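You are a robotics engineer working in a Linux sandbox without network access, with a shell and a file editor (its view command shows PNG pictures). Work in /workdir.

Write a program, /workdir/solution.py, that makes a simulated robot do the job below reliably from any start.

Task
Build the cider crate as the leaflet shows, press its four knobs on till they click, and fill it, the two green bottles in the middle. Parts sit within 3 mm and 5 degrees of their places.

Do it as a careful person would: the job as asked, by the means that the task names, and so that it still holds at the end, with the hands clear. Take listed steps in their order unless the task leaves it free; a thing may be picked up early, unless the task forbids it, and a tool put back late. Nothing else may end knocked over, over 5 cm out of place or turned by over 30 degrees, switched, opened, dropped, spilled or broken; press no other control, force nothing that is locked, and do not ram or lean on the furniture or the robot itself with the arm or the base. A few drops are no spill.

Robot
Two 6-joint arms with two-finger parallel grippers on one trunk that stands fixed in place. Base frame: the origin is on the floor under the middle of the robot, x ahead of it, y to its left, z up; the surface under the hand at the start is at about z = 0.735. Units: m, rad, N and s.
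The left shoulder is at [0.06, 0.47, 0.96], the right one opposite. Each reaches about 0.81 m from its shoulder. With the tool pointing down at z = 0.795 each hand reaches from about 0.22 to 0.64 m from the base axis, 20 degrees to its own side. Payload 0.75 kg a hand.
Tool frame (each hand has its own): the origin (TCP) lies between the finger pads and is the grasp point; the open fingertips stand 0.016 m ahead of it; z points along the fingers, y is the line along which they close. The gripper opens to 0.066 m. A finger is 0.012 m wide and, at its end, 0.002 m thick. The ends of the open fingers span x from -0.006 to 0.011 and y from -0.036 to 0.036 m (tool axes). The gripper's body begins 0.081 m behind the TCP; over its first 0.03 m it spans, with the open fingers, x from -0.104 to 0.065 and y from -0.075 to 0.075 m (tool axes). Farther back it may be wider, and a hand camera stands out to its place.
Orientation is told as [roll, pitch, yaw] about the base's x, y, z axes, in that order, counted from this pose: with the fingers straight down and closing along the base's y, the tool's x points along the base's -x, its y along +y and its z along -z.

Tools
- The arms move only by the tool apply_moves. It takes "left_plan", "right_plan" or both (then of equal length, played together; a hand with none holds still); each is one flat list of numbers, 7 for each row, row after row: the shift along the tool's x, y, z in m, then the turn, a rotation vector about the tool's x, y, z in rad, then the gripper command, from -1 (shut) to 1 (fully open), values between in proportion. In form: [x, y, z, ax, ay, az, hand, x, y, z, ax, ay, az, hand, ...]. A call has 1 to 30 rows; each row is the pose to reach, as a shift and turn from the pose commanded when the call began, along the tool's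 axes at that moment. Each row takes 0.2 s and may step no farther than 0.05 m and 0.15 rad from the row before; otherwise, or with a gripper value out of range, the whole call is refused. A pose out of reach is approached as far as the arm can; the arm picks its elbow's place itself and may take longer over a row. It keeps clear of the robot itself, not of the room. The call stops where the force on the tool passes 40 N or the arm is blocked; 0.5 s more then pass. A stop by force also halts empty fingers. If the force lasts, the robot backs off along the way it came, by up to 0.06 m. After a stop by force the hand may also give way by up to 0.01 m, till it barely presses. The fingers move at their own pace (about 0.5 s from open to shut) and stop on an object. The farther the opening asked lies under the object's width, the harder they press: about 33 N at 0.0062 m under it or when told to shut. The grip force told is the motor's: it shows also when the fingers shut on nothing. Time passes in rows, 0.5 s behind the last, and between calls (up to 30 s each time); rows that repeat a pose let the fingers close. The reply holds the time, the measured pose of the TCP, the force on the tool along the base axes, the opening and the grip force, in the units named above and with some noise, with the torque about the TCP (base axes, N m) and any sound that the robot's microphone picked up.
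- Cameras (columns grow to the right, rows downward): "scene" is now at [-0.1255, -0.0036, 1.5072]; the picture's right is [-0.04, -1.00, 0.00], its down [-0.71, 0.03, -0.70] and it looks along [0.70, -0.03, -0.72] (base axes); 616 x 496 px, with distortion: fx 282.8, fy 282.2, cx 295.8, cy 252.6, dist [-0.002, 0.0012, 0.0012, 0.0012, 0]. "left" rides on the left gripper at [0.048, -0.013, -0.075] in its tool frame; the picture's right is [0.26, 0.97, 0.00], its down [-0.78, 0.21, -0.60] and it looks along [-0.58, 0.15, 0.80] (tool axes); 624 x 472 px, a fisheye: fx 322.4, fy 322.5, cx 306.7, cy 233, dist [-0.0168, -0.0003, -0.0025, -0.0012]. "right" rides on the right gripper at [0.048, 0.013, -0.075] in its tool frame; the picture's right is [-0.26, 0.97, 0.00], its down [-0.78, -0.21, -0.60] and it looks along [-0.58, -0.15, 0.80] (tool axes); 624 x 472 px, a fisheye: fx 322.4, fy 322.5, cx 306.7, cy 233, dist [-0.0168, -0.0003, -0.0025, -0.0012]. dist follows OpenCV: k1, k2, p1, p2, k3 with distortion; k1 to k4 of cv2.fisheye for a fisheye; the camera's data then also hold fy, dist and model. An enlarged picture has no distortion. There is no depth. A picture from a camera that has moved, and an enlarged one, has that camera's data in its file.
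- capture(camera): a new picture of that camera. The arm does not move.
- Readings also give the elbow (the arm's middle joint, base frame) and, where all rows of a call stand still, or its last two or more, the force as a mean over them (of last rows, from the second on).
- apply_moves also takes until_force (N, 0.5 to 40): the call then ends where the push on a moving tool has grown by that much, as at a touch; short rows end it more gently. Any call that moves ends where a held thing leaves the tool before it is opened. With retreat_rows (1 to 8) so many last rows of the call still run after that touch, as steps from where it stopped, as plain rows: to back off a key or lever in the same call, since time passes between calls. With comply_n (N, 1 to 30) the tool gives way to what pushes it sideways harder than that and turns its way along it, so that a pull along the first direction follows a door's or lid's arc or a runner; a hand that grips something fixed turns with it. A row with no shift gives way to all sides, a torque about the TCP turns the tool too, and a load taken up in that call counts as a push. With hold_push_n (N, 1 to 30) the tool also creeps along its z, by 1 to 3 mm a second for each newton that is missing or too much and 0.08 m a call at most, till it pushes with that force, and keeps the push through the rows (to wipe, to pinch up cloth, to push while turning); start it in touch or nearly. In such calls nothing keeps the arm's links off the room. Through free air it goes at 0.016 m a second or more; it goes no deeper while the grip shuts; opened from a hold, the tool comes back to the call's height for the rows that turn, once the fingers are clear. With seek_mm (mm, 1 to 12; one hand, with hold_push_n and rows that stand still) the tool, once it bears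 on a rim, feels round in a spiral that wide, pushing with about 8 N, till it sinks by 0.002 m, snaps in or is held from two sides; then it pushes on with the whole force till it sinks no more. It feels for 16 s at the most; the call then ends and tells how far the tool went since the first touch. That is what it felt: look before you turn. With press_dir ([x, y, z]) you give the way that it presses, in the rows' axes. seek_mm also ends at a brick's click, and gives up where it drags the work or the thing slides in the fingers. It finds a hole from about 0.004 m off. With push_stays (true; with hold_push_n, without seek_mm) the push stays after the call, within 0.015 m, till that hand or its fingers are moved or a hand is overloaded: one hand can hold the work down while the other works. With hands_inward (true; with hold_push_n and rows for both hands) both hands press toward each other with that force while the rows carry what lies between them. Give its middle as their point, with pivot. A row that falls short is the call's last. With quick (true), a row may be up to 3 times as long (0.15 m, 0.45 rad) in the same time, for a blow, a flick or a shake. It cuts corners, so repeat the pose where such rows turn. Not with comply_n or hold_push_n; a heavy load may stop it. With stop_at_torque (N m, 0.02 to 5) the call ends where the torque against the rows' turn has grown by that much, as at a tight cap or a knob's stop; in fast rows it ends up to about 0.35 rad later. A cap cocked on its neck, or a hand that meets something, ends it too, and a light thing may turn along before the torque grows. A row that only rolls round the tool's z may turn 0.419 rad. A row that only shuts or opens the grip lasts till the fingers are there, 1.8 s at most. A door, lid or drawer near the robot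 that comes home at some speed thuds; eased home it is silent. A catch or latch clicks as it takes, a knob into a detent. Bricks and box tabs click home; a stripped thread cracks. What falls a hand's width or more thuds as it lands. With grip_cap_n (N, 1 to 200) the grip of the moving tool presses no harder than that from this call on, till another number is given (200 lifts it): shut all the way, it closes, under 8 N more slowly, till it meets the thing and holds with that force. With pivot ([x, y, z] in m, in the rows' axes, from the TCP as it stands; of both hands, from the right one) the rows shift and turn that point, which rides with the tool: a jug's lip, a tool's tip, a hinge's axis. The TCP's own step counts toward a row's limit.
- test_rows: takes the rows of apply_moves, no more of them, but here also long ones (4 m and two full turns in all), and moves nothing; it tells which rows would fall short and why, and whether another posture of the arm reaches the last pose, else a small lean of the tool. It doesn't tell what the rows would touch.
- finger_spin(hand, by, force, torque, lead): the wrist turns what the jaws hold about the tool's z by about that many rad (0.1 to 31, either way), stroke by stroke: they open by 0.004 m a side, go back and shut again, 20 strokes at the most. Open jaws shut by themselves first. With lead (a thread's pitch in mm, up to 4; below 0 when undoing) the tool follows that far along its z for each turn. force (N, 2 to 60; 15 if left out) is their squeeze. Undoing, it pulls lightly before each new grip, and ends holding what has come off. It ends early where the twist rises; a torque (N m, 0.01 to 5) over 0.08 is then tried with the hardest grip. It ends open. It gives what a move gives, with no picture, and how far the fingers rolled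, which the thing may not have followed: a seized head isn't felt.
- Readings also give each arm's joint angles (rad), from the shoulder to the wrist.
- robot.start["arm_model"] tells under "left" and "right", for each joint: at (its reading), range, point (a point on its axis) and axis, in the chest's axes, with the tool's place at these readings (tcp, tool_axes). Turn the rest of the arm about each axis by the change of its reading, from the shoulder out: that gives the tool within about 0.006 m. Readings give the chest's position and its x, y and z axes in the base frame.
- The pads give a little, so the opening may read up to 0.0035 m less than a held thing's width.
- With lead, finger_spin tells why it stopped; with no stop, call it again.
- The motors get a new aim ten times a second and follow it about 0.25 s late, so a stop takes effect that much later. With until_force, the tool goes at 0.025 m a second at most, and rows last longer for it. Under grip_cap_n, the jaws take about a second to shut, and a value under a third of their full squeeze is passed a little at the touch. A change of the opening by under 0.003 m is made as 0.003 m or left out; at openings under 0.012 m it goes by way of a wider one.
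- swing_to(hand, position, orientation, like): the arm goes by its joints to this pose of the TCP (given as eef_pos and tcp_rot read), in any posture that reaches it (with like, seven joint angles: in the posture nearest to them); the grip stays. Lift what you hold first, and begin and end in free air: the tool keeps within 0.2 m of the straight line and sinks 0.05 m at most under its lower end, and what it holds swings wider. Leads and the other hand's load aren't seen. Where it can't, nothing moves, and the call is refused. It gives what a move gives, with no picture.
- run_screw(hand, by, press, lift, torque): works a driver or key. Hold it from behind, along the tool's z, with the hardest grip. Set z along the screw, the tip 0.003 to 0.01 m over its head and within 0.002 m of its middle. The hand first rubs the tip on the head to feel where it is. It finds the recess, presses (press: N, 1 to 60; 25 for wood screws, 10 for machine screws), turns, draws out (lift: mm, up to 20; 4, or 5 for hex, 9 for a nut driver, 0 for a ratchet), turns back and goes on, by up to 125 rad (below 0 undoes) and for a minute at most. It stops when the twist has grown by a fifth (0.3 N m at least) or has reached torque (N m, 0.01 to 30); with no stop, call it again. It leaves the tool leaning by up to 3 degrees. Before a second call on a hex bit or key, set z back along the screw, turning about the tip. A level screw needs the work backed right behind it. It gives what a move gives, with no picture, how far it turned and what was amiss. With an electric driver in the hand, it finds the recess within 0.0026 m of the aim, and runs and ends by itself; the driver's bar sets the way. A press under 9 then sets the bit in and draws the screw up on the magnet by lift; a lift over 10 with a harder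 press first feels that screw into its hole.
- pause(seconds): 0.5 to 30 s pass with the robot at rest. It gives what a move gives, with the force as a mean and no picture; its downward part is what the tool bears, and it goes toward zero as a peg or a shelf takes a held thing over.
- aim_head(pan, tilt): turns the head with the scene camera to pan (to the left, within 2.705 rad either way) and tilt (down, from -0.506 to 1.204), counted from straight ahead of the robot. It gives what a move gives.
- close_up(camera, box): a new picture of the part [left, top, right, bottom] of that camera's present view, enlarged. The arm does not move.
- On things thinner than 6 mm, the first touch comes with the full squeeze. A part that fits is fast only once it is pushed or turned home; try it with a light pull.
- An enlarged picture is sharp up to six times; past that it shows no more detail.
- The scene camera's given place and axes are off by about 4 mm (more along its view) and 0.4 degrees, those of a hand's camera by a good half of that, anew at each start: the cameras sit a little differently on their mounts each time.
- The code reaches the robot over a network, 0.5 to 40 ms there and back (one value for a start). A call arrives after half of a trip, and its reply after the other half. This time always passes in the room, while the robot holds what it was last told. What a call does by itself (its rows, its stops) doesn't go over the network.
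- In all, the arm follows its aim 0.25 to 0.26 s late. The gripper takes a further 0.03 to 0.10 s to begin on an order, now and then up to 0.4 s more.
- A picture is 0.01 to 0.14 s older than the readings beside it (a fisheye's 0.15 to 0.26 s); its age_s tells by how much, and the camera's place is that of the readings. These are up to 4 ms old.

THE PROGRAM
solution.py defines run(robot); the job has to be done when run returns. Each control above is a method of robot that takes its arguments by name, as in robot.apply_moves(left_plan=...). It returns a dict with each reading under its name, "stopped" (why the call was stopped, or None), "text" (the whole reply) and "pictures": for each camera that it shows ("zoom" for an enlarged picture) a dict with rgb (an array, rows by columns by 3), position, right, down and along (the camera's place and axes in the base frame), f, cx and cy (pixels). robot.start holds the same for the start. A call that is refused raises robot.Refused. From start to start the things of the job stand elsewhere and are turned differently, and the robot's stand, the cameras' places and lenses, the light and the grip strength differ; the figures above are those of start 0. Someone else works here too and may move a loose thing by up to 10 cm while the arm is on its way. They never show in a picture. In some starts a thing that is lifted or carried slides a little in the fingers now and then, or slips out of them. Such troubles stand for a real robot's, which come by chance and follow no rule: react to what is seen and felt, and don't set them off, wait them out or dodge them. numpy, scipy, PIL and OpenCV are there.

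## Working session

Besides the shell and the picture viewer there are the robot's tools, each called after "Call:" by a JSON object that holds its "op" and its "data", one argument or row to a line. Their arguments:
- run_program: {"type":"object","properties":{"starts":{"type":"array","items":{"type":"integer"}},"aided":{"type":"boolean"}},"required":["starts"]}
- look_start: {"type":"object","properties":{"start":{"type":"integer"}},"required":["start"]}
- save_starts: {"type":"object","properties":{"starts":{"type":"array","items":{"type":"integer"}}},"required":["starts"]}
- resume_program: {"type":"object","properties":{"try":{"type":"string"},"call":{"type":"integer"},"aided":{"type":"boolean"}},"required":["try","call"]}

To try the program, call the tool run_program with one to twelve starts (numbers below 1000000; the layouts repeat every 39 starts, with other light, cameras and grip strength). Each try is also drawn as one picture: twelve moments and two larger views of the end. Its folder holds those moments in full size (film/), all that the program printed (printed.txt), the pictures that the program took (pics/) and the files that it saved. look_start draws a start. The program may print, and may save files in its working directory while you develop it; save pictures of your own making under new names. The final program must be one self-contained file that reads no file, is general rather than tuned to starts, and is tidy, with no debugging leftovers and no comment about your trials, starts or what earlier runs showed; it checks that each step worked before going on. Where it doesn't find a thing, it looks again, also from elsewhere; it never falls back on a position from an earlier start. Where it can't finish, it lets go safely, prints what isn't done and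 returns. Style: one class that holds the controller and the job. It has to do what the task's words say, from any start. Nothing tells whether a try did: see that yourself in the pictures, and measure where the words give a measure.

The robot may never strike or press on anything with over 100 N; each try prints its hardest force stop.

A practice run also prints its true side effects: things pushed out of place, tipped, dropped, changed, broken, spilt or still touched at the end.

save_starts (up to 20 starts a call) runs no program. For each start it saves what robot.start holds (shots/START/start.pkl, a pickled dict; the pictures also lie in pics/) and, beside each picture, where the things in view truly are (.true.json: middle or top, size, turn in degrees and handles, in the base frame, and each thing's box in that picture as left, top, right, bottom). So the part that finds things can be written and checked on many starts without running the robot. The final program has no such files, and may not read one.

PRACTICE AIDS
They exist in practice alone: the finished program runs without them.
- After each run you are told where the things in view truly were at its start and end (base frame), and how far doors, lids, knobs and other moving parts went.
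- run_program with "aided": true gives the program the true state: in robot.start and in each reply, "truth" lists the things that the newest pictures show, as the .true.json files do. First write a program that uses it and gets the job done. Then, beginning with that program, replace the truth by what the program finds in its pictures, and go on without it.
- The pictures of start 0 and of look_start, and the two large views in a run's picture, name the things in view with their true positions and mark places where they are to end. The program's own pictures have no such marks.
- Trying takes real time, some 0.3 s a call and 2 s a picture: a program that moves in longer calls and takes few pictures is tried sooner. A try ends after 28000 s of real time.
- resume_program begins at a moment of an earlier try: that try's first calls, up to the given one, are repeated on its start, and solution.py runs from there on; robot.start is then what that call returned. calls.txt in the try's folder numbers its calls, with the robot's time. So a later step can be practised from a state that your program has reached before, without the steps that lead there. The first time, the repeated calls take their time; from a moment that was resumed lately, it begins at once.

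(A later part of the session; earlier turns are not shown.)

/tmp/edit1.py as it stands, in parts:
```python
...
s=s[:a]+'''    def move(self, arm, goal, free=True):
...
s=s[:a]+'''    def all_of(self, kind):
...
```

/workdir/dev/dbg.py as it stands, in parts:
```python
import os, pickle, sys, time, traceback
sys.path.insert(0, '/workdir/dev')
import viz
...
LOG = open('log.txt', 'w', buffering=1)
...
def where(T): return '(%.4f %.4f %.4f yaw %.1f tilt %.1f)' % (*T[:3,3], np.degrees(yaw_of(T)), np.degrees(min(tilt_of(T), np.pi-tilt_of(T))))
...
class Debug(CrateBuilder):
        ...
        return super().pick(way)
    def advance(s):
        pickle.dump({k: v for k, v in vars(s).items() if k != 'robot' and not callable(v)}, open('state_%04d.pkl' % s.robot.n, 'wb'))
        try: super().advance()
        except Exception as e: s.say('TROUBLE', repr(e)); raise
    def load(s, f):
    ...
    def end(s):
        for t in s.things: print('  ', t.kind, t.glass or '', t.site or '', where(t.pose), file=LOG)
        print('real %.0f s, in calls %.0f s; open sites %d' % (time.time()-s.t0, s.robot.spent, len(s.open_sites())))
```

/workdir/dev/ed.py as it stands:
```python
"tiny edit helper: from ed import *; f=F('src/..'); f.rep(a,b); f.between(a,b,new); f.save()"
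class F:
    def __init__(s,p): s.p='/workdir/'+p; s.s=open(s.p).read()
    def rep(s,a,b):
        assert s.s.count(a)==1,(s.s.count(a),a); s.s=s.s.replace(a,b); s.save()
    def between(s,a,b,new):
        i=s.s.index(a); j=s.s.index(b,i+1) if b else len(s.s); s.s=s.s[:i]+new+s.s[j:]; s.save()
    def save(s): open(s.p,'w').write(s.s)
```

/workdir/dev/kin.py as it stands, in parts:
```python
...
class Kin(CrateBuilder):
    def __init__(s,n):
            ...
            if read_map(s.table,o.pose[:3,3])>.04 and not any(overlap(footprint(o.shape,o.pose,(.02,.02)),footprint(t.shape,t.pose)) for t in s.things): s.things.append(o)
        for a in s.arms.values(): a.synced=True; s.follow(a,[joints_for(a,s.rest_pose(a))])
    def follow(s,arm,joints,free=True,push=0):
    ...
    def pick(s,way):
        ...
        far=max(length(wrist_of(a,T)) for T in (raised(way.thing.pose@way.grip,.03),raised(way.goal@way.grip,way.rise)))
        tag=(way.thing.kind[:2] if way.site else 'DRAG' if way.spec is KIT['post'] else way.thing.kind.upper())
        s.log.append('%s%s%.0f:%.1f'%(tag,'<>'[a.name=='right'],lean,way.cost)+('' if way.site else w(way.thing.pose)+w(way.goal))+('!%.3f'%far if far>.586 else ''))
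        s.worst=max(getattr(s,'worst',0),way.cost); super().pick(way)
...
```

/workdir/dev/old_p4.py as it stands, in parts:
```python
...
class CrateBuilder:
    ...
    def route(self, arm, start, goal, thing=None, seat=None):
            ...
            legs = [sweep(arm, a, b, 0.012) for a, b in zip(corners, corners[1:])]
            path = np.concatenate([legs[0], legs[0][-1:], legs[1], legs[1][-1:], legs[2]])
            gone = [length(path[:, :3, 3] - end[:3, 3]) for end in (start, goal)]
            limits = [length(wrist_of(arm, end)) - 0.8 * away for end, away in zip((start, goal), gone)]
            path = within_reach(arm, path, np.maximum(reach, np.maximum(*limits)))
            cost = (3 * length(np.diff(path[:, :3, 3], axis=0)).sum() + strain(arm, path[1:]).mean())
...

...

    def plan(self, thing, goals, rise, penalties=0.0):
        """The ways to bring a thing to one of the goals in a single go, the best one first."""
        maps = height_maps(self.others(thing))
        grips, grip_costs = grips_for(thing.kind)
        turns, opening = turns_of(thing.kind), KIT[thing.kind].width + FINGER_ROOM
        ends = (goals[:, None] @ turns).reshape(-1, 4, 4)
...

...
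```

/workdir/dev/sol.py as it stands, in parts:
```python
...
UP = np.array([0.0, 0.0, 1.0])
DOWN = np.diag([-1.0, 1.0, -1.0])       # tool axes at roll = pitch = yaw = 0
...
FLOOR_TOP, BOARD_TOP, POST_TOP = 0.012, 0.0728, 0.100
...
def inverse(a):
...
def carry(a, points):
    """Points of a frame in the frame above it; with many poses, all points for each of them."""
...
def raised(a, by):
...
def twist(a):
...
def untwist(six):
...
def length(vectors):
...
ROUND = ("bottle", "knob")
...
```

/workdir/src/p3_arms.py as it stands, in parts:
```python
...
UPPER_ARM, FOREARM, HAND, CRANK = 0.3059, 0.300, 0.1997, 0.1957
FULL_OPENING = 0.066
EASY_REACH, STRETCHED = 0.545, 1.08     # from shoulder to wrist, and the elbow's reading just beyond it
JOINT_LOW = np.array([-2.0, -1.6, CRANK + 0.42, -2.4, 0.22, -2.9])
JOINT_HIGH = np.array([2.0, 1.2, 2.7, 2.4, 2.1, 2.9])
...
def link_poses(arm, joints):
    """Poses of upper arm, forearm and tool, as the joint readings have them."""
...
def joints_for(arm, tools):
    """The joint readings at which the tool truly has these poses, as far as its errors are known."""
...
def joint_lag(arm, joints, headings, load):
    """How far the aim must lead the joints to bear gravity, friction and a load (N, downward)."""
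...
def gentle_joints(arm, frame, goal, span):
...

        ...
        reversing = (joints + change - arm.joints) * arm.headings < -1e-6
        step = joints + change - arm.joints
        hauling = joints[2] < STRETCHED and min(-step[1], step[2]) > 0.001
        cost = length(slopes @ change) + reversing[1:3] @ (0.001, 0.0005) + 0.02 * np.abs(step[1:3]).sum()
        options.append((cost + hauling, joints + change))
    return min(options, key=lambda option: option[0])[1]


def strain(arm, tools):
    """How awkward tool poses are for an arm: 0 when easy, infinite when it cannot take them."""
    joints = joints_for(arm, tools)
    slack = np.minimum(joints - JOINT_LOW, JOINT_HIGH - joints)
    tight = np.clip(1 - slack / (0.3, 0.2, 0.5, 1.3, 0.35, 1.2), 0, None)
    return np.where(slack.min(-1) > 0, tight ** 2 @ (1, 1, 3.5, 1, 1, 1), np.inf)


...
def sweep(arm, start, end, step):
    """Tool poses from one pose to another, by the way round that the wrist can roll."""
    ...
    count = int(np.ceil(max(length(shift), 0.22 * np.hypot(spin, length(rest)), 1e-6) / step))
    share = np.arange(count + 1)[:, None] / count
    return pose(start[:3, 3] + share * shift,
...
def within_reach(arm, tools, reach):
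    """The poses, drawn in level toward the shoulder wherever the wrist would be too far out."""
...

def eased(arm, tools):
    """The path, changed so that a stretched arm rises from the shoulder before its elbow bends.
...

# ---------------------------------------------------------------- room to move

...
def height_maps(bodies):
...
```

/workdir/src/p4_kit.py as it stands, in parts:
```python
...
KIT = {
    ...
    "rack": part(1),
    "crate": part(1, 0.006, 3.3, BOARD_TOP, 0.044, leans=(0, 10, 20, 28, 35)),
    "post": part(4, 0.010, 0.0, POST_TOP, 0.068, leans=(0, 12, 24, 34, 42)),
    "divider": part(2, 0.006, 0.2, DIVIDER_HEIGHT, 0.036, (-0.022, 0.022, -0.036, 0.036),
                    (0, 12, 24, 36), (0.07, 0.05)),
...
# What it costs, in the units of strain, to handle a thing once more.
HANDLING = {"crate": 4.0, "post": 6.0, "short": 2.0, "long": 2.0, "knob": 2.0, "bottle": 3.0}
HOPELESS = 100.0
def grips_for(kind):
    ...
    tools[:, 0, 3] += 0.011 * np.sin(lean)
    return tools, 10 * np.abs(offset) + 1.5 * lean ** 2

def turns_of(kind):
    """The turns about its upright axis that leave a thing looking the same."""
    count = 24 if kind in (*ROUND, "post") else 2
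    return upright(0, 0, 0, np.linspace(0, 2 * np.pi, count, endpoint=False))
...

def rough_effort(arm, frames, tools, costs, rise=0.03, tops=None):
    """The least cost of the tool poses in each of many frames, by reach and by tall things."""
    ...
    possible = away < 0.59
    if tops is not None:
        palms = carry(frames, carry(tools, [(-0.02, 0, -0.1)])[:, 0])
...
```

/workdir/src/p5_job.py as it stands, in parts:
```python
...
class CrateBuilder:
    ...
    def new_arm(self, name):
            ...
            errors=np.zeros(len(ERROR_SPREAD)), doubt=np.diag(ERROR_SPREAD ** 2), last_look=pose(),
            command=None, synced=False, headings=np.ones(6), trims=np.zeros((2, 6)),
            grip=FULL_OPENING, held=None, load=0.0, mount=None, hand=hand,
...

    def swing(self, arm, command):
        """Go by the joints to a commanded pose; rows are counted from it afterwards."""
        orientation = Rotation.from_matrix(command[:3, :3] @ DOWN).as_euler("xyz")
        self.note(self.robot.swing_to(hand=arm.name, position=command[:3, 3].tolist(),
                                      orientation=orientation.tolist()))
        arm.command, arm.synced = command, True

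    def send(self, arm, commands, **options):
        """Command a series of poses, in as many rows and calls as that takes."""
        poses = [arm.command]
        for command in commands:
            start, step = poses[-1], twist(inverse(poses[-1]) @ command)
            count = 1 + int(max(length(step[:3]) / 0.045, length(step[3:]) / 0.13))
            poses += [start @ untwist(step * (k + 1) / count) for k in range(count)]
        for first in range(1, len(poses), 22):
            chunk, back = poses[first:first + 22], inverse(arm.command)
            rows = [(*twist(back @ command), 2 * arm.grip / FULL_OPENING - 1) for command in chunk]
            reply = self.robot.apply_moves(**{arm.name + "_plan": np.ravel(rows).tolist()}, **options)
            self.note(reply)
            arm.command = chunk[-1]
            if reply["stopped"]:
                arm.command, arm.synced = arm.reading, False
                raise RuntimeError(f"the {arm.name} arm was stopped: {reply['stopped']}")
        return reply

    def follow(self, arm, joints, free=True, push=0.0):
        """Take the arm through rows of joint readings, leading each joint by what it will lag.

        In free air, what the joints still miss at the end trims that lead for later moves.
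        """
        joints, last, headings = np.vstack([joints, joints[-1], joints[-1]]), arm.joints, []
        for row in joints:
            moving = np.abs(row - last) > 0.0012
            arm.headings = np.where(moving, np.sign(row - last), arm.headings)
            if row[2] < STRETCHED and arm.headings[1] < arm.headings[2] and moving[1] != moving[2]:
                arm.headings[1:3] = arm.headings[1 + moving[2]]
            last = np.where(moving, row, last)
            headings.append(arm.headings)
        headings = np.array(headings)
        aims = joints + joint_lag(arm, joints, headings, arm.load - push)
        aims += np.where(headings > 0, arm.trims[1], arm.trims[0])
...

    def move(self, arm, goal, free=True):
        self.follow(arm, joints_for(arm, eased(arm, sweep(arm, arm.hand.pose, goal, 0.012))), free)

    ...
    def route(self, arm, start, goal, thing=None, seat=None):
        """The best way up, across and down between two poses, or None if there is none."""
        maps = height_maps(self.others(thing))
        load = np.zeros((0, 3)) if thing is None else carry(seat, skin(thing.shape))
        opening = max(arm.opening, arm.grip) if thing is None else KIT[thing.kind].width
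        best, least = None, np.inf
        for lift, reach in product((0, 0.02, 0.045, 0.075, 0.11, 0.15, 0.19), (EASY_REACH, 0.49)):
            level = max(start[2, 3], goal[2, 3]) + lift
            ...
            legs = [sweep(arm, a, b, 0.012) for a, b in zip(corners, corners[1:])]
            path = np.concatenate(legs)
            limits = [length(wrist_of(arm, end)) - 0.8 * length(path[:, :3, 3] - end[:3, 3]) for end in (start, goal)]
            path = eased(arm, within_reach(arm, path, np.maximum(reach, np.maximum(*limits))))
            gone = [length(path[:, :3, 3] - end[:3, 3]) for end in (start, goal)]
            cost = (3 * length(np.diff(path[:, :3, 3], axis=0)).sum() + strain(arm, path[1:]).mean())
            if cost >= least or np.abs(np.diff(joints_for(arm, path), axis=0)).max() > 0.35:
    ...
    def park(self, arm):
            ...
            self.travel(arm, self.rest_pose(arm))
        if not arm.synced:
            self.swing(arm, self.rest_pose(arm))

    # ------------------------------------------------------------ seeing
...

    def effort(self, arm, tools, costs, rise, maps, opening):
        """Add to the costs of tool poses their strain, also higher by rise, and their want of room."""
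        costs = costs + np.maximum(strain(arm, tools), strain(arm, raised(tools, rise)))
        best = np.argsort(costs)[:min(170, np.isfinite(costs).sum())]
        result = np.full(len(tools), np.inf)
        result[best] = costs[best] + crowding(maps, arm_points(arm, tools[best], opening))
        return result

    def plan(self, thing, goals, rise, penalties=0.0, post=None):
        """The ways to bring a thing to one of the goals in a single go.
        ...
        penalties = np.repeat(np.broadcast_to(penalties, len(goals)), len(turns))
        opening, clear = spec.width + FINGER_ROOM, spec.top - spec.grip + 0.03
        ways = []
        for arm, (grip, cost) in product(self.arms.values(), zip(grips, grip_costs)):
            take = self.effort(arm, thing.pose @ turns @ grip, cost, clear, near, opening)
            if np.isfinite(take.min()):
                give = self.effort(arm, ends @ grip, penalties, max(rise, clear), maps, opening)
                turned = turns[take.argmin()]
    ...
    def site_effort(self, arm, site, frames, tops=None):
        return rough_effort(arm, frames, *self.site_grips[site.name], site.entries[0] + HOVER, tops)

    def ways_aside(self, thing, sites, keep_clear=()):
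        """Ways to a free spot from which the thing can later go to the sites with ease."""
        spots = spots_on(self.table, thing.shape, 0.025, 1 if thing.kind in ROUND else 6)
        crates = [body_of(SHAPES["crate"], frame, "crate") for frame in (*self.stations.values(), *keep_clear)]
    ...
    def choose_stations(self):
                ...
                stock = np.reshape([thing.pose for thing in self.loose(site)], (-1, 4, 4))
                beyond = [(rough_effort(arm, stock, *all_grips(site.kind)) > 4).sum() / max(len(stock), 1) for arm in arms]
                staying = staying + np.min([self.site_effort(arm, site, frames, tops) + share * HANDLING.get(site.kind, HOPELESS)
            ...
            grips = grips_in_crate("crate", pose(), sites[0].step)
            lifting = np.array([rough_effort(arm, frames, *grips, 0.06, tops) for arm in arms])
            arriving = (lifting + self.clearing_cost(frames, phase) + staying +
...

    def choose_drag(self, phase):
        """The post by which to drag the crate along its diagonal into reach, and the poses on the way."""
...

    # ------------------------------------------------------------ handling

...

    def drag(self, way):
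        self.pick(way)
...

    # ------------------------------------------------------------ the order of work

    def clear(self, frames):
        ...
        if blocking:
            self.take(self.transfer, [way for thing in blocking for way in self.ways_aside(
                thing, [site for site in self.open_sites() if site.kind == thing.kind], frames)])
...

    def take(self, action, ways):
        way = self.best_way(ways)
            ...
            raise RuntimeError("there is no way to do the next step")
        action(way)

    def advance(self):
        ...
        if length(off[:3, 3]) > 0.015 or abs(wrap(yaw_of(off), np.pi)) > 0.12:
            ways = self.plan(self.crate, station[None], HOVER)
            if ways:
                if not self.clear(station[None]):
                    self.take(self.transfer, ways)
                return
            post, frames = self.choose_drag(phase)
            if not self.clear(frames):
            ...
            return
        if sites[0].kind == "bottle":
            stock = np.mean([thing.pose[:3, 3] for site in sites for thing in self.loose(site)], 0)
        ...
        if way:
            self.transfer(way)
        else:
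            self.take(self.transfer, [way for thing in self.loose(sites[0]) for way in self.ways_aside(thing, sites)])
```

```bash
cd /workdir && python - <<'E'
import sys; sys.path.insert(0,'/workdir/dev')
from ed import *
f=F('src/p3_arms.py')
f.between('def eased(arm, tools):','# ---------------------------------------------------------------- room to move','''def slowed(start, joints):
    """Rows of joint readings, with more rows put in wherever the arm is stretched."""
    rows = [start]
    for row in joints:
        step = row - rows[-1]
        count = 1 + int(np.abs(step[1:3]) @ (80, 30)) * (min(row[2], rows[-1][2]) < STRETCHED)
        rows += [row - step * k / count for k in reversed(range(count))]
    return np.array(rows[1:])


''')
f.rep('''EASY_REACH, STRETCHED = 0.545, 1.08     # from shoulder to wrist, and the elbow's reading just beyond it
''','''# Near full stretch the joints' friction reads as a great force, and stops an arm with a heavy load.
EASY_REACH, STRETCHED, HEAVY = 0.535, 1.14, 2.0     # shoulder to wrist; the elbow beyond that; N
''')
f.rep('''        step = joints + change - arm.joints
        hauling = joints[2] < STRETCHED and min(-step[1], step[2]) > 0.001
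        cost = length(slopes @ change) + reversing[1:3] @ (0.001, 0.0005) + 0.02 * np.abs(step[1:3]).sum()
        options.append((cost + hauling, joints + change))''','''        jolt = reversing[1:3] @ (0.001, 0.0005) + 0.02 * np.abs(joints + change - arm.joints)[1:3].sum()
        options.append((length(slopes @ change) + jolt, joints + change))''')
f.rep('''def strain(arm, tools):
    """How awkward tool poses are for an arm: 0 when easy, infinite when it cannot take them."""
    joints = joints_for(arm, tools)
''','''def stretch(away, load):
    """The cost of having the wrist so far from the shoulder."""
    easy, scale = (0.525, 0.015) if load > HEAVY else (0.55, 0.024)
    return np.where(away < 0.592, (np.maximum(away - easy, 0) / scale) ** 2, np.inf)


def strain(arm, tools, load):
    """How awkward tool poses are for an arm: 0 when easy, infinite when it cannot take them."""
    joints = joints_for(arm, tools)
''')
f.rep('''    tight = np.clip(1 - slack / (0.3, 0.2, 0.5, 1.3, 0.35, 1.2), 0, None)
    return np.where(slack.min(-1) > 0, tight ** 2 @ (1, 1, 3.5, 1, 1, 1), np.inf)''','''    tight = np.clip(1 - slack / (0.3, 0.2, 0.3, 1.3, 0.35, 1.2), 0, None)
    away = (UPPER_ARM + FOREARM) * np.cos((joints[..., 2] - CRANK) / 2)
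    return np.where(slack.min(-1) > 0, (tight ** 2).sum(-1) + stretch(away, load), np.inf)''')
f.rep("JOINT_LOW = np.array([-2.0, -1.6, CRANK + 0.42, -2.4, 0.22, -2.9])","JOINT_LOW = np.array([-2.0, -1.6, 0.3, -2.4, 0.22, -2.9])")
f.rep('''    share = np.arange(count + 1)[:, None] / count''','''    share = np.arange(1, count + 1)[:, None] / count''')

f=F('src/p4_kit.py')
f.rep('''    "crate": part(1, 0.006, 3.3, BOARD_TOP, 0.044, leans=(0, 10, 20, 28, 35)),
    "post": part(4, 0.010, 0.0, POST_TOP, 0.068, leans=(0, 12, 24, 34, 42)),
''','''    "crate": part(1, 0.006, 3.3, BOARD_TOP, 0.044, (0, -0.018, -0.03), (0, 12, 24, 35, 42, 48, 54)),
''')
f.rep('"post": 6.0, ','')
f.rep('kind in (*ROUND, "post")','kind in ROUND')
f.rep('''    return tools, 10 * np.abs(offset) + 1.5 * lean ** 2''','''    return tools, (10 + 15 * spec.weight) * np.abs(offset) + 1.5 * lean ** 2''')
f.between('def rough_effort(','    if tops is not None:','''def rough_effort(arm, kind, frames, tools, costs, rise=0.03, tops=None):
    """The least cost of the tool poses in each of many frames, by reach and by tall things."""
    away = length(carry(frames, carry(tools, [(0, 0, -HAND)])[:, 0]) + rise * UP - arm.shoulder)
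    costs = costs + stretch(away + 0.004, KIT[kind].weight) + (np.maximum(0.34 - away, 0) / 0.05) ** 2
    possible = np.isfinite(costs)
''')

f=F('src/p5_job.py')
f.rep("command=None, synced=False, ","command=None, ")
f.between("    def swing(self, arm, command):","    def move(self, arm, goal",'''    def swing(self, arm, command):
        """Go by the joints to a commanded pose; rows are counted from it afterwards."""
        orientation = Rotation.from_matrix(command[:3, :3] @ DOWN).as_euler("xyz")
        reply = self.robot.swing_to(hand=arm.name, position=command[:3, 3].tolist(),
                                    orientation=orientation.tolist())
        self.note(reply)
        arm.command = arm.reading if reply["stopped"] else command

    def send(self, arm, commands, **options):
        """Command a series of poses, in as many rows and calls as that takes."""
        poses = [arm.command]
        for command in commands:
            start, step = poses[-1], twist(inverse(poses[-1]) @ command)
            count = 1 + int(max(length(step[:3]) / 0.045, length(step[3:]) / 0.13))
            poses += [start @ untwist(step * (k + 1) / count) for k in range(count)]
        for first in range(1, len(poses), 22):
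            chunk, back = poses[first:first + 22], inverse(arm.command)
            rows = [(*twist(back @ command), 2 * arm.grip / FULL_OPENING - 1) for command in chunk]
            reply = self.robot.apply_moves(**{arm.name + "_plan": np.ravel(rows).tolist()}, **options)
            self.note(reply)
            arm.command = chunk[-1]
            if reply["stopped"]:
                holding = arm.joints + joint_lag(arm, arm.joints[None], 0, arm.load)[0]
                self.swing(arm, link_poses(arm, holding)[2])
                break
        return reply

    def follow(self, arm, joints, free=True, push=0.0):
        """Take the arm through rows of joint readings, leading each joint by what it will lag.

        In free air, what the joints still miss at the end trims that lead for later moves.
        """
        for _ in range(10):
            rows = slowed(arm.joints, joints) if arm.load > HEAVY else joints
            rows, last, headings = np.vstack([rows, rows[-1], rows[-1]]), arm.joints, []
            for row in rows:
                moving = np.abs(row - last) > 0.0012
                arm.headings = np.where(moving, np.sign(row - last), arm.headings)
                last = np.where(moving, row, last)
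                headings.append(arm.headings)
            headings = np.array(headings)
            aims = rows + joint_lag(arm, rows, headings, arm.load - push)
            aims += np.where(headings > 0, arm.trims[1], arm.trims[0])
            aims[:, 2] = np.maximum(aims[:, 2], CRANK + 0.15)
            reply = self.send(arm, link_poses(arm, aims)[2])
            if not reply["stopped"] or arm.load < HEAVY or arm.joints[2] > STRETCHED:
                break
            joints = joints[length(joints - arm.joints).argmin():]
        if reply["stopped"]:
            raise RuntimeError(f"the {arm.name} arm was stopped: {reply['stopped']}")
        if free:
            gains = 0.6 + 0.25 * np.outer((-1, 1), arm.headings)
            arm.trims = np.clip(arm.trims + gains * (joints[-1] - arm.joints), -0.04, 0.04)
        return reply

''')
f.rep("joints_for(arm, eased(arm, sweep(arm, arm.hand.pose, goal, 0.012)))","joints_for(arm, sweep(arm, arm.hand.pose, goal, 0.012))")
f.rep("path = np.concatenate(legs)","path = np.concatenate([legs[0], legs[0][-1:], legs[1], legs[1][-1:], legs[2]])")
f.rep("path = eased(arm, within_reach(arm, path, np.maximum(reach, np.maximum(*limits))))","path = within_reach(arm, path, np.maximum(reach, np.maximum(*limits)))")
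f.rep("(EASY_REACH, 0.49)","(0.575, EASY_REACH, 0.48)")
f.rep("strain(arm, path[1:]).mean())","strain(arm, path[1:], weight).mean())")
f.rep("        best, least = None, np.inf\n","        best, least, weight = None, np.inf, 0 if thing is None else KIT[thing.kind].weight\n")
f.rep('''        if not arm.synced:
            self.swing(arm, self.rest_pose(arm))
''','')
f.rep('''    def effort(self, arm, tools, costs, rise, maps, opening):''','''    def effort(self, arm, spec, tools, costs, rise, maps):''')
f.rep("np.maximum(strain(arm, tools), strain(arm, raised(tools, rise)))","np.maximum(*[strain(arm, raised(tools, height), spec.weight) for height in (0, rise)])")
f.rep("arm_points(arm, tools[best], opening))","arm_points(arm, tools[best], spec.width + FINGER_ROOM))")
f.between("    def plan(self, thing, goals","        maps = height_maps(self.others(thing))\n        near",'''    def plan(self, thing, goals, rise, penalties=0.0):
        """The ways to bring a thing to one of the goals in a single go."""
        spec, turns = KIT[thing.kind], turns_of(thing.kind)
        grips, grip_costs = grips_for(thing.kind)
''')
f.rep("        opening, clear = spec.width + FINGER_ROOM, spec.top - spec.grip + 0.03\n","        clear = spec.top - spec.grip + 0.03\n")
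f.rep("self.effort(arm, thing.pose @ turns @ grip, cost, clear, near, opening)","self.effort(arm, spec, thing.pose @ turns @ grip, cost, clear, near)")
f.rep("self.effort(arm, ends @ grip, penalties, max(rise, clear), maps, opening)","self.effort(arm, spec, ends @ grip, penalties, max(rise, clear), maps)")
f.rep("rough_effort(arm, frames, *self.site_grips","rough_effort(arm, site.kind, frames, *self.site_grips")
f.rep("rough_effort(arm, stock, ","rough_effort(arm, site.kind, stock, ")
f.rep("rough_effort(arm, frames, *grips, 0.06, tops)",'rough_effort(arm, "crate", frames, *grips, 0.06, tops)')
f.between("    def choose_drag(self","    # ------------------------------------------------------------ handling","")
f.between("    def drag(self, way):","    # ------------------------------------------------------------ the order of work","")
f.between("            ways = self.plan(self.crate, station[None], HOVER)","        if sites[0].kind == \"bottle\":",'''            if not self.clear(station[None]):
                self.take(self.plan(self.crate, station[None], HOVER))
            return
''')
f.rep("self.take(self.transfer, [way for thing in blocking","self.take([way for thing in blocking")
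f.rep("self.take(self.transfer, [way for thing in self.loose","self.take([way for thing in self.loose")
f.rep("def take(self, action, ways):","def take(self, ways):")
f.rep("        action(way)\n","        self.transfer(way)\n")
f=F('dev/kin.py')
f.rep("'DRAG' if way.spec is KIT['post'] else ","")
f.rep("if far>.586 else ''","if far>(.548 if way.spec.weight>2 else .583) else ''")
f.rep("a.synced=True; ","")
E
cat > dev/x3.py <<'E'
RESUME, UNTIL = '011_start0/state_0067.pkl', 'knob'
def run(robot):
    b=Debug(robot)
    try:
        if RESUME: b.load('/workdir/runs/'+RESUME)
        else: b.start_up()
        while b.open_sites() and b.open_sites()[0].kind!=UNTIL: b.advance()
        b.keep()
    except Exception: print(traceback.format_exc()[-500:])
    finally: b.end()
E
python - <<'E'
import sys; sys.path.insert(0,'/workdir/dev')
from ed import *
f=F('dev/dbg.py')
f.between("    def advance(s):","        try: super().advance()","""    def keep(s): pickle.dump({k: v for k, v in vars(s).items() if k != 'robot' and not callable(v)}, open('state_%04d.pkl' % s.robot.n, 'wb'))
    def advance(s):
        s.keep()
""")
f.rep("for t in s.things: print('  ', t.kind, t.glass or '', t.site or '', where(t.pose), file=LOG)","print(*['  %s %s %s %s' % (t.kind, t.glass or '', t.site or '', where(t.pose)) for t in s.things], sep='\\n', file=open('things.txt', 'w'))")
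E
python dev/mk.py dbg x3 && OMP_NUM_THREADS=1 python dev/kin.py 0 | cut -c1-700
```

```text
0 26s 23 worst 6.7 LONG>0:1.9(0.276 -0.002 -89)(0.440 -0.525 -180) LONG>20:2.4(0.373 0.043 -86)(0.465 -0.625 -150) CRATE<42:6.7(0.518 0.027 -96)(0.348 -0.016 -0)!0.551 di>12:0.5 di>12:0.6 sh<10:0.9 sh<20:1.2 lo>0:0.1 lo<0:0.1 sh<0:0.6 sh<20:1.3 lo>0:0.0 lo<0:0.1 kn>0:0.3 kn>12:0.4 kn>12:0.7 kn>34:1.8 bo>38:0.7 bo>30:0.4 bo>30:0.4 bo>20:0.2 bo>30:0.4 bo>30:0.4
```

Call:
{"op": "resume_program", "data": {
  "try": "011_start0",
  "call": 67
}}

```text
start 0: the program ran to its end; ended at 497 s after 265 calls; force stops 0; side effects: none; picture: runs/017_start0/film.png
truly, at the start (base frame, m): crate floor middle [0.517, 0.026, 0.785], turned -96.0 degrees; short slat middle [0.532, 0.208, 0.744], turned 0.0 degrees; long slat middle [0.273, 0.27, 0.744], turned -93.0 degrees; short slat middle [0.516, 0.261, 0.744], turned 1.0 degrees; long slat middle [0.351, 0.31, 0.744], turned 105.0 degrees; short slat middle [0.52, 0.312, 0.744], turned 0.0 degrees; long slat middle [0.277, -0.005, 0.744], turned -88.0 degrees; short slat middle [0.598, 0.43, 0.744], turned -78.0 degrees; long slat middle [0.374, 0.042, 0.744], turned -86.0 degrees; cross divider middle [0.34, -0.18, 0.773], turned 0.0 degrees; cross divider middle [0.34, -0.23, 0.773], turned 0.0 degrees; stubby cider bottle middle [0.464, -0.202, 0.82], turned -102.0 degrees; stubby apple juice bottle middle [0.511, -0.296, 0.82], turned -77.0 degrees; stubby cider bottle middle [0.471, -0.39, 0.82], turned 147.0 degrees; stubby cider bottle middle [0.58, -0.191, 0.82], turned -66.0 degrees; stubby apple juice bottle middle [0.608, -0.301, 0.82], turned 98.0 degrees
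truly, at the end (base frame, m): crate floor middle [0.37, -0.015, 0.785], turned -180.0 degrees; short slat middle [0.48, -0.015, 0.758], turned -90.0 degrees; long slat middle [0.273, 0.27, 0.744], turned -93.0 degrees; short slat middle [0.26, -0.015, 0.794], turned -90.0 degrees; long slat middle [0.37, 0.062, 0.776], turned -180.0 degrees; short slat middle [0.524, 0.316, 0.744], turned 0.0 degrees; long slat middle [0.37, -0.09, 0.776], turned -180.0 degrees; short slat middle [0.259, -0.015, 0.758], turned -90.0 degrees; long slat middle [0.441, 0.474, 0.744], turned 91.0 degrees; cross divider middle [0.404, -0.014, 0.779], turned 90.0 degrees; cross divider middle [0.335, -0.015, 0.779], turned 90.0 degrees; stubby cider bottle middle [0.464, -0.202, 0.82], turned -102.0 degrees; stubby apple juice bottle middle [0.511, -0.296, 0.82], turned -77.0 degrees; stubby cider bottle middle [0.471, -0.39, 0.82], turned 147.0 degrees; stubby cider bottle middle [0.58, -0.191, 0.82], turned -66.0 degrees; stubby apple juice bottle middle [0.608, -0.301, 0.82], turned 98.0 degrees
 free)
    ~~~~~~~~~~~^^^^^^^^^^^^^^^^^^^^^^^^^^^^^^^^^^^^^^^^^^^^^^^^^^^^^^^^^^^^^^^^^^^^
  File "solution.py", line 1521, in follow
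    r = super().follow(arm, joints, free, push); T = true_tool(arm, np.array(joints[-1]), arm.errors)
  File "solution.py", line 1098, in follow
    raise RuntimeError(f"the {arm.name} arm was stopped: {reply['stopped']}")
RuntimeError: the left arm was stopped: stopped in row 5 (left hand): the held thing left the tool; the commanded pose is now the measured one

real 460 s, in calls 439 s; open sites 13
```

```bash
cd /workdir && dev/lg 017 67 400 ' rows | ROWS ' 135 | grep -vE '\] (crate|divider|short|long) .* sd' | sed -E 's/\(0\.[0-9]+ .*//'; dev/lg 017 322 400
```

```text
[67 126s] WAY right crate - cost 7.7 lean 42 
[72 144s] look r hand [-0.9 -0.5 -1.5] [1.9 -8.7 -12.2] 18/33 all 598/729
[76 148s] lower 4 calls, ends [-0.2 -1.5 -0.6] [-1.7 0.4 -14.3]
[82 161s] look r hand [-0.8 0.5 2.6] [12.9 11.7 4.8] 0/7 all 697/868
[86 166s] lower 4 calls, ends [1.2 0.8 1.6] [5.4 -7.5 4.]
[91 171s] look r hand [0. 0.8 -0.1] [-1.4 -3.9 -2.8] 12/26 all 2036/2316
[91 171s] WAY right divider (0, -0.034, 0) cost 0.5 lean 12 
[93 175s] look r hand [-0.2 -0.7 -1.4] [-0.9 0.1 6.5] 17/33 all 545/702
[96 179s] lower 3 calls, ends [-0.4 -1.4 -0.5] [-10.5 2.7 5.3]
[101 186s] look r hand [0.5 -1.3 -0.4] [3.6 -0.9 -3.3] 12/32 all 798/951
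[115 202s] lower 14 calls, ends [1.1 0.5 1.4] [1.8 -2.5 -2.6]
[120 206s] look r hand [0.5 0.7 -0.3] [4.2 -1.7 3.2] 33/48 all 2271/2521
[120 206s] WAY right divider (0, 0.034, 0) cost 0.5 lean 12 
[122 212s] look r hand [0. 0.9 0.6] [0.6 5.3 1.8] 13/26 all 444/571
[125 215s] lower 3 calls, ends [0. -0.5 0.1] [0.5 -0. -4.8]
[131 224s] look r hand [-0.1 0.3 -0.4] [0.6 -0.4 -5.8] 8/25 all 770/946
[150 245s] lower 19 calls, ends [-0. 0.3 1.7] [-0.6 -1. -1.6]
[155 249s] look r hand [0.8 0.2 0.2] [5.4 -0.7 3.5] 21/41 all 2257/2562
[155 249s] WAY left short (1, 0.11, 0) cost 0.9 lean 10 
[160 266s] look l hand [-0.3 -1.5 0.4] [-5.3 2.6 -2.] 23/29 all 246/271
[164 270s] lower 4 calls, ends [-1.5 -1.1 -2.1] [0.6 10. -2.9]
[170 280s] look l hand [-0.2 0.4 -2.1] [0.2 -3.4 1.7] 6/16 all 819/1001
[188 301s] lower 18 calls, ends [-0.7 0.8 0.3] [1.4 -2.7 1.1]
[193 305s] look l hand [0.8 0.1 0.1] [-2.5 1.1 -3.4] 15/31 all 1382/1702
[193 305s] WAY left short (1, -0.11, 0) cost 1.9 lean 30 
[196 312s] look l hand [-0.3 -0.7 1.7] [1.7 1. 4.2] 26/33 all 271/299
[200 317s] lower 4 calls, ends [-0.4 0.2 -0.5] [-0.3 2.4 -4.4]
[206 325s] look l hand [-0.7 -0.9 -0.6] [2.7 -2.7 -1.1] 14/34 all 1175/1479
[220 341s] lower 14 calls, ends [0.2 0.5 1.8] [-18.4 -22.1 6.4]
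[225 345s] look l hand [1.4 -0. 0.1] [-2.9 -1.7 -4.4] 41/58 all 2222/2615
[225 345s] WAY left long (2, 0, -0.076) cost 0.1 lean 0 
[228 352s] look l hand [-0.6 -0.3 0.8] [5.5 4.1 9.4] 22/28 all 469/543
[231 356s] lower 3 calls, ends [-0.8 -1.1 0.2] [-9.6 -9.6 0.8]
[236 364s] look l hand [0. -0.2 -0.4] [4.8 -1.2 -1.3] 9/22 all 1216/1528 REFUTED ['short 48/122', 'bottle 2/16']
[253 383s] lower 17 calls, ends [0.2 0.2 2.2] [-2.5 0.3 -1.2]
[258 387s] look l hand [0.6 0.5 -0.2] [0.3 1.4 1.3] 16/33 all 1862/2239
[258 387s] WAY right long (2, 0, 0.076) cost 0.1 lean 0 
[262 401s] look r hand [-0.9 1.9 -0.5] [5.3 5.6 -0.1] 20/27 all 151/168
[265 404s] lower 3 calls, ends [-0.4 1.1 0.9] [-4.7 -4.3 0.4]
[271 414s] look r hand [1.8 -1.4 0.2] [-6.5 8. -3.] 14/31 all 1036/1409 REFUTED ['short 32/107', 'bottle 5/22']
[288 434s] lower 17 calls, ends [1.3 -0.3 -0.9] [6.7 -3.4 0.5]
[293 438s] look r hand [-0. 0.8 0.1] [-2.6 -0.2 -1.4] 11/36 all 1679/1969 REFUTED ['short 29/91']
[293 438s] WAY left short (3, 0.11, 0) cost 0.6 lean 0 
[298 454s] look l hand [-1.1 -0.6 0.9] [-2.3 -5.7 -3.1] 25/31 all 308/320
[301 458s] lower 3 calls, ends [-0.3 -0.3 -0.1] [0.8 1.3 -0.6]
[307 466s] look l hand [-0.4 -0.7 -2.3] [-1.3 2.2 2.2] 5/17 all 841/1159 REFUTED ['short 14/105', 'bottle 1/15']
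[317 478s] lower 10 calls, ends [0.1 0.2 0.7] [-3.5 -2.1 -1.9]
[322 482s] look l hand [0.6 0.5 -0.4] [-0.7 -1.7 -3.5] 4/34 all 1352/1745 REFUTED ['short 21/60']
[322 482s] WAY left short (3, -0.11, 0) cost 1.9 lean 30 
[325 489s] look l hand [-0.9 -0.2 2.6] [-1.3 3.9 1.5] 26/31 all 199/205
[329 493s] lower 4 calls, ends [-0.4 1.6 -2.1] [10.5 10.9 10.8]
 !! call 331 apply_moves STOPPED stopped in row 5 
[332 497s] TROUBLE RuntimeError('the left arm was stopped: stopped in row 5 
[322 482s] look l hand [0.6 0.5 -0.4] [-0.7 -1.7 -3.5] 4/34 all 1352/1745 REFUTED ['short 21/60']
[322 482s] crate [0.4 0.7 0.] [-0. 0. -1.3] sd [0.3 0.2 0.] 185/283
[322 482s] short [0.3 0.4 0.2] [3.3 11.3 -1.6] sd [0.3 0.5 0.7] 88/156
[322 482s] WAY left short (3, -0.11, 0) cost 1.9 lean 30 (0.5201 0.3133 0.7350 yaw 179.7 tilt 0.0) (0.4789 -0.0124 0.7832 yaw 90.1 tilt 0.0)
[324 489s] l 23 rows z 65.0 miss [-4.6 1.7 -1.1] [1.7 8.8 3.9] F [1.2 -0.6 4.6] open 49.7
[325 489s] look l hand [-0.9 -0.2 2.6] [-1.3 3.9 1.5] 26/31 all 199/205
[325 489s] short [0.2 -0. -0.] [-0. 0. -2.5] sd [0.3 0.4 0.1] 96/96
[326 490s] l 1 rows z 43.8 miss [-1.4 -0.1 -0.3] [2.3 2.3 1.] F [-7. 4. 4.1] open 35.6
[327 491s] l 1 rows z 29.2 miss [0.3 -0.6 0.1] [5.8 5.3 -4.8] F [-7.1 2.5 5.6] open 35.6
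[328 492s] l 1 rows z 22.8 miss [1.5 -0.9 0.8] [-4.2 -7.6 0.] F [-4.5 1.5 4.9] open 35.6
[329 493s] l 1 rows z 20.0 miss [-0.4 1.6 -2.] [8.2 6.1 5.5] F [-7.7 4.9 4.] open 35.6
[329 493s] lower 4 calls, ends [-0.4 1.6 -2.1] [10.5 10.9 10.8]
 !! call 331 apply_moves STOPPED stopped in row 5 
[332 497s] TROUBLE RuntimeError('the left arm was stopped: stopped in row 5 
```

View /workdir/runs/017_start0/film.png

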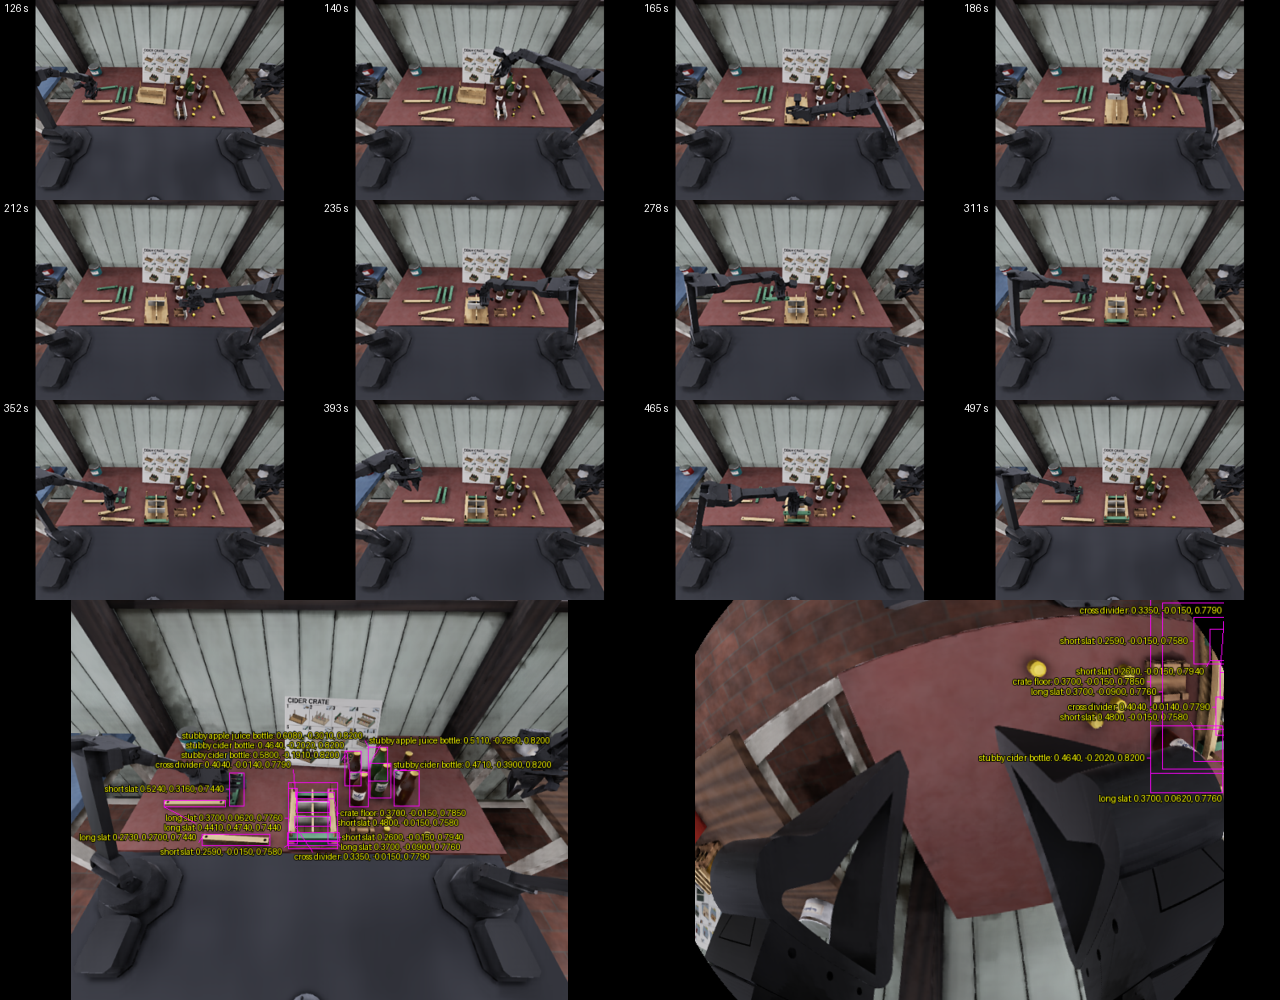

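```bash
cd /workdir && ls runs/017_start0/film runs/017_start0/pics | tail -22 | tr '\n' ' '; ls runs/017_start0/state* | tr '\n' ' '; sed -n '329,333p' runs/017_start0/calls.txt; python - <<'E'
from PIL import Image
a=Image.open('/workdir/runs/017_start0/look_0322.jpg'); b=Image.open('/workdir/runs/017_start0/look_0307.jpg')
M=Image.new('RGB',(a.width,a.height*2)); M.paste(a,(0,0)); M.paste(b,(0,a.height)); M.save('/workdir/v/a.jpg'); print(M.size)
E
```

```text
299_right.json 299_right.png 308_right.json 308_right.png 309_zoom.json 309_zoom.png 331_right.json 331_right.png 332_zoom.json 332_zoom.png 337_left.json 337_left.png 346_left.json 346_left.png 347_zoom.json 347_zoom.png 361_left.json 361_left.png 362_zoom.json 362_zoom.png 365_left.json 365_left.png runs/017_start0/state_0067.pkl runs/017_start0/state_0091.pkl runs/017_start0/state_0120.pkl runs/017_start0/state_0155.pkl runs/017_start0/state_0193.pkl runs/017_start0/state_0225.pkl runs/017_start0/state_0258.pkl runs/017_start0/state_0293.pkl runs/017_start0/state_0322.pkl 329 493.4 s apply_moves
330 494.3 s apply_moves
331 496.2 s apply_moves
332 496.9 s swing_to
(1248, 1000)
```

View /workdir/v/a.jpg

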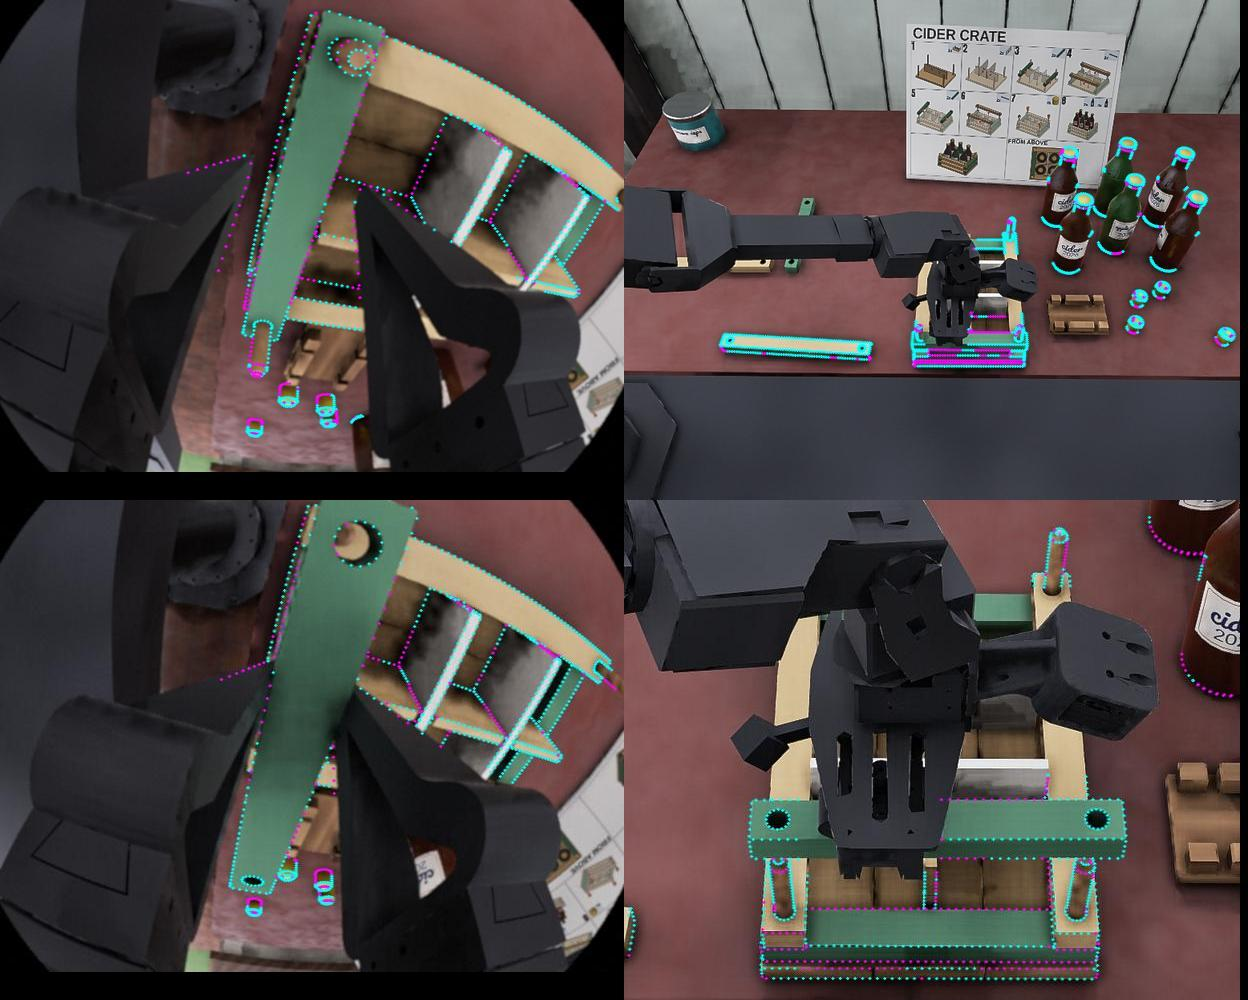

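```bash
cd /workdir && cat dev/u4.py
python - <<'E'
import cv2,numpy as np
im=cv2.imread('/workdir/runs/017_start0/pics/347_zoom.png'); c=im[400:496,120:260]
cv2.imwrite('/workdir/v/a.png',cv2.resize(c,None,fx=5,fy=5,interpolation=cv2.INTER_CUBIC))
E
```

```text
"survey on saved pictures"
import sys,pickle,json,time; sys.path[:0]=['/workdir/dev']
import sol as S
from sol import *
from viz import *
ims=[]
for s in map(int,sys.argv[1:]):
    d=pickle.load(open(f'sv/{s}.pkl','rb'))
    b=CrateBuilder.__new__(CrateBuilder); b.things=[]; b.arms={}
    b.head=body_of(None,camera_pose(d['scene'])); views=[b.view(p,b.head,pose()) for p in d['zooms']]
    mounted = belief(b.head, (0.004, 0.004, 0.006, 0.007, 0.007, 0.007)); b.table=table_top(views); t=time.time()
    for kind in MARKS:
        b.search(views,kind)
        if b.parts(): fit=fit_poses(views, b.parts(), [mounted] + [belief(thing, 0.004 * ON_TABLE) for thing in b.parts()], ())
    T=json.load(open(f'shots/{s}/pics/000_scene.true.json'))['things']
    err=np.array([min((o.pose[:2,3]-t['centre'][:2] for o in b.parts()),key=length) for t in T])*1e3
    print(s,'%.0fs'%(time.time()-t),{k:len(b.all_of(k)) for k in MARKS if len(b.all_of(k))!=KIT[k].count},'leaflet',[(o.pose[:2,3].round(3).tolist(),round(np.degrees(yaw_of(o.pose)))) for o in b.all_of('leaflet')],'crate',b.all_of('crate')[0].pose[:2,3].round(2),'err',length(err).round().astype(int),'least %.2f'%min(fit.found[id(o)]/fit.expected[id(o)] for o in b.parts()),'leaf',[round(f.found[id(o)]/f.expected[id(o)],2) for o in b.all_of('leaflet') for f in [fit_poses(views,[o],[belief(o,.003*ON_TABLE)],())]])
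    ims.append(overlay(S,views[1],b.things,1))
    dv=b.all_of('divider'); m=(dv[0].pose[:3,3]+dv[1].pose[:3,3])/2
    b.things.append(body_of(SHAPES['rack'],upright(*m[:2],TABLE,yaw_of(dv[0].pose)),'rack'))
    pickle.dump(([(o.kind,o.glass,o.pose) for o in b.things],b.table.astype(np.float16)),open(f'lay/{s}.pkl','wb'))
tile([cv2.resize(i,None,fx=.65,fy=.65,interpolation=cv2.INTER_AREA) for i in ims],'v/a.png',4)
```

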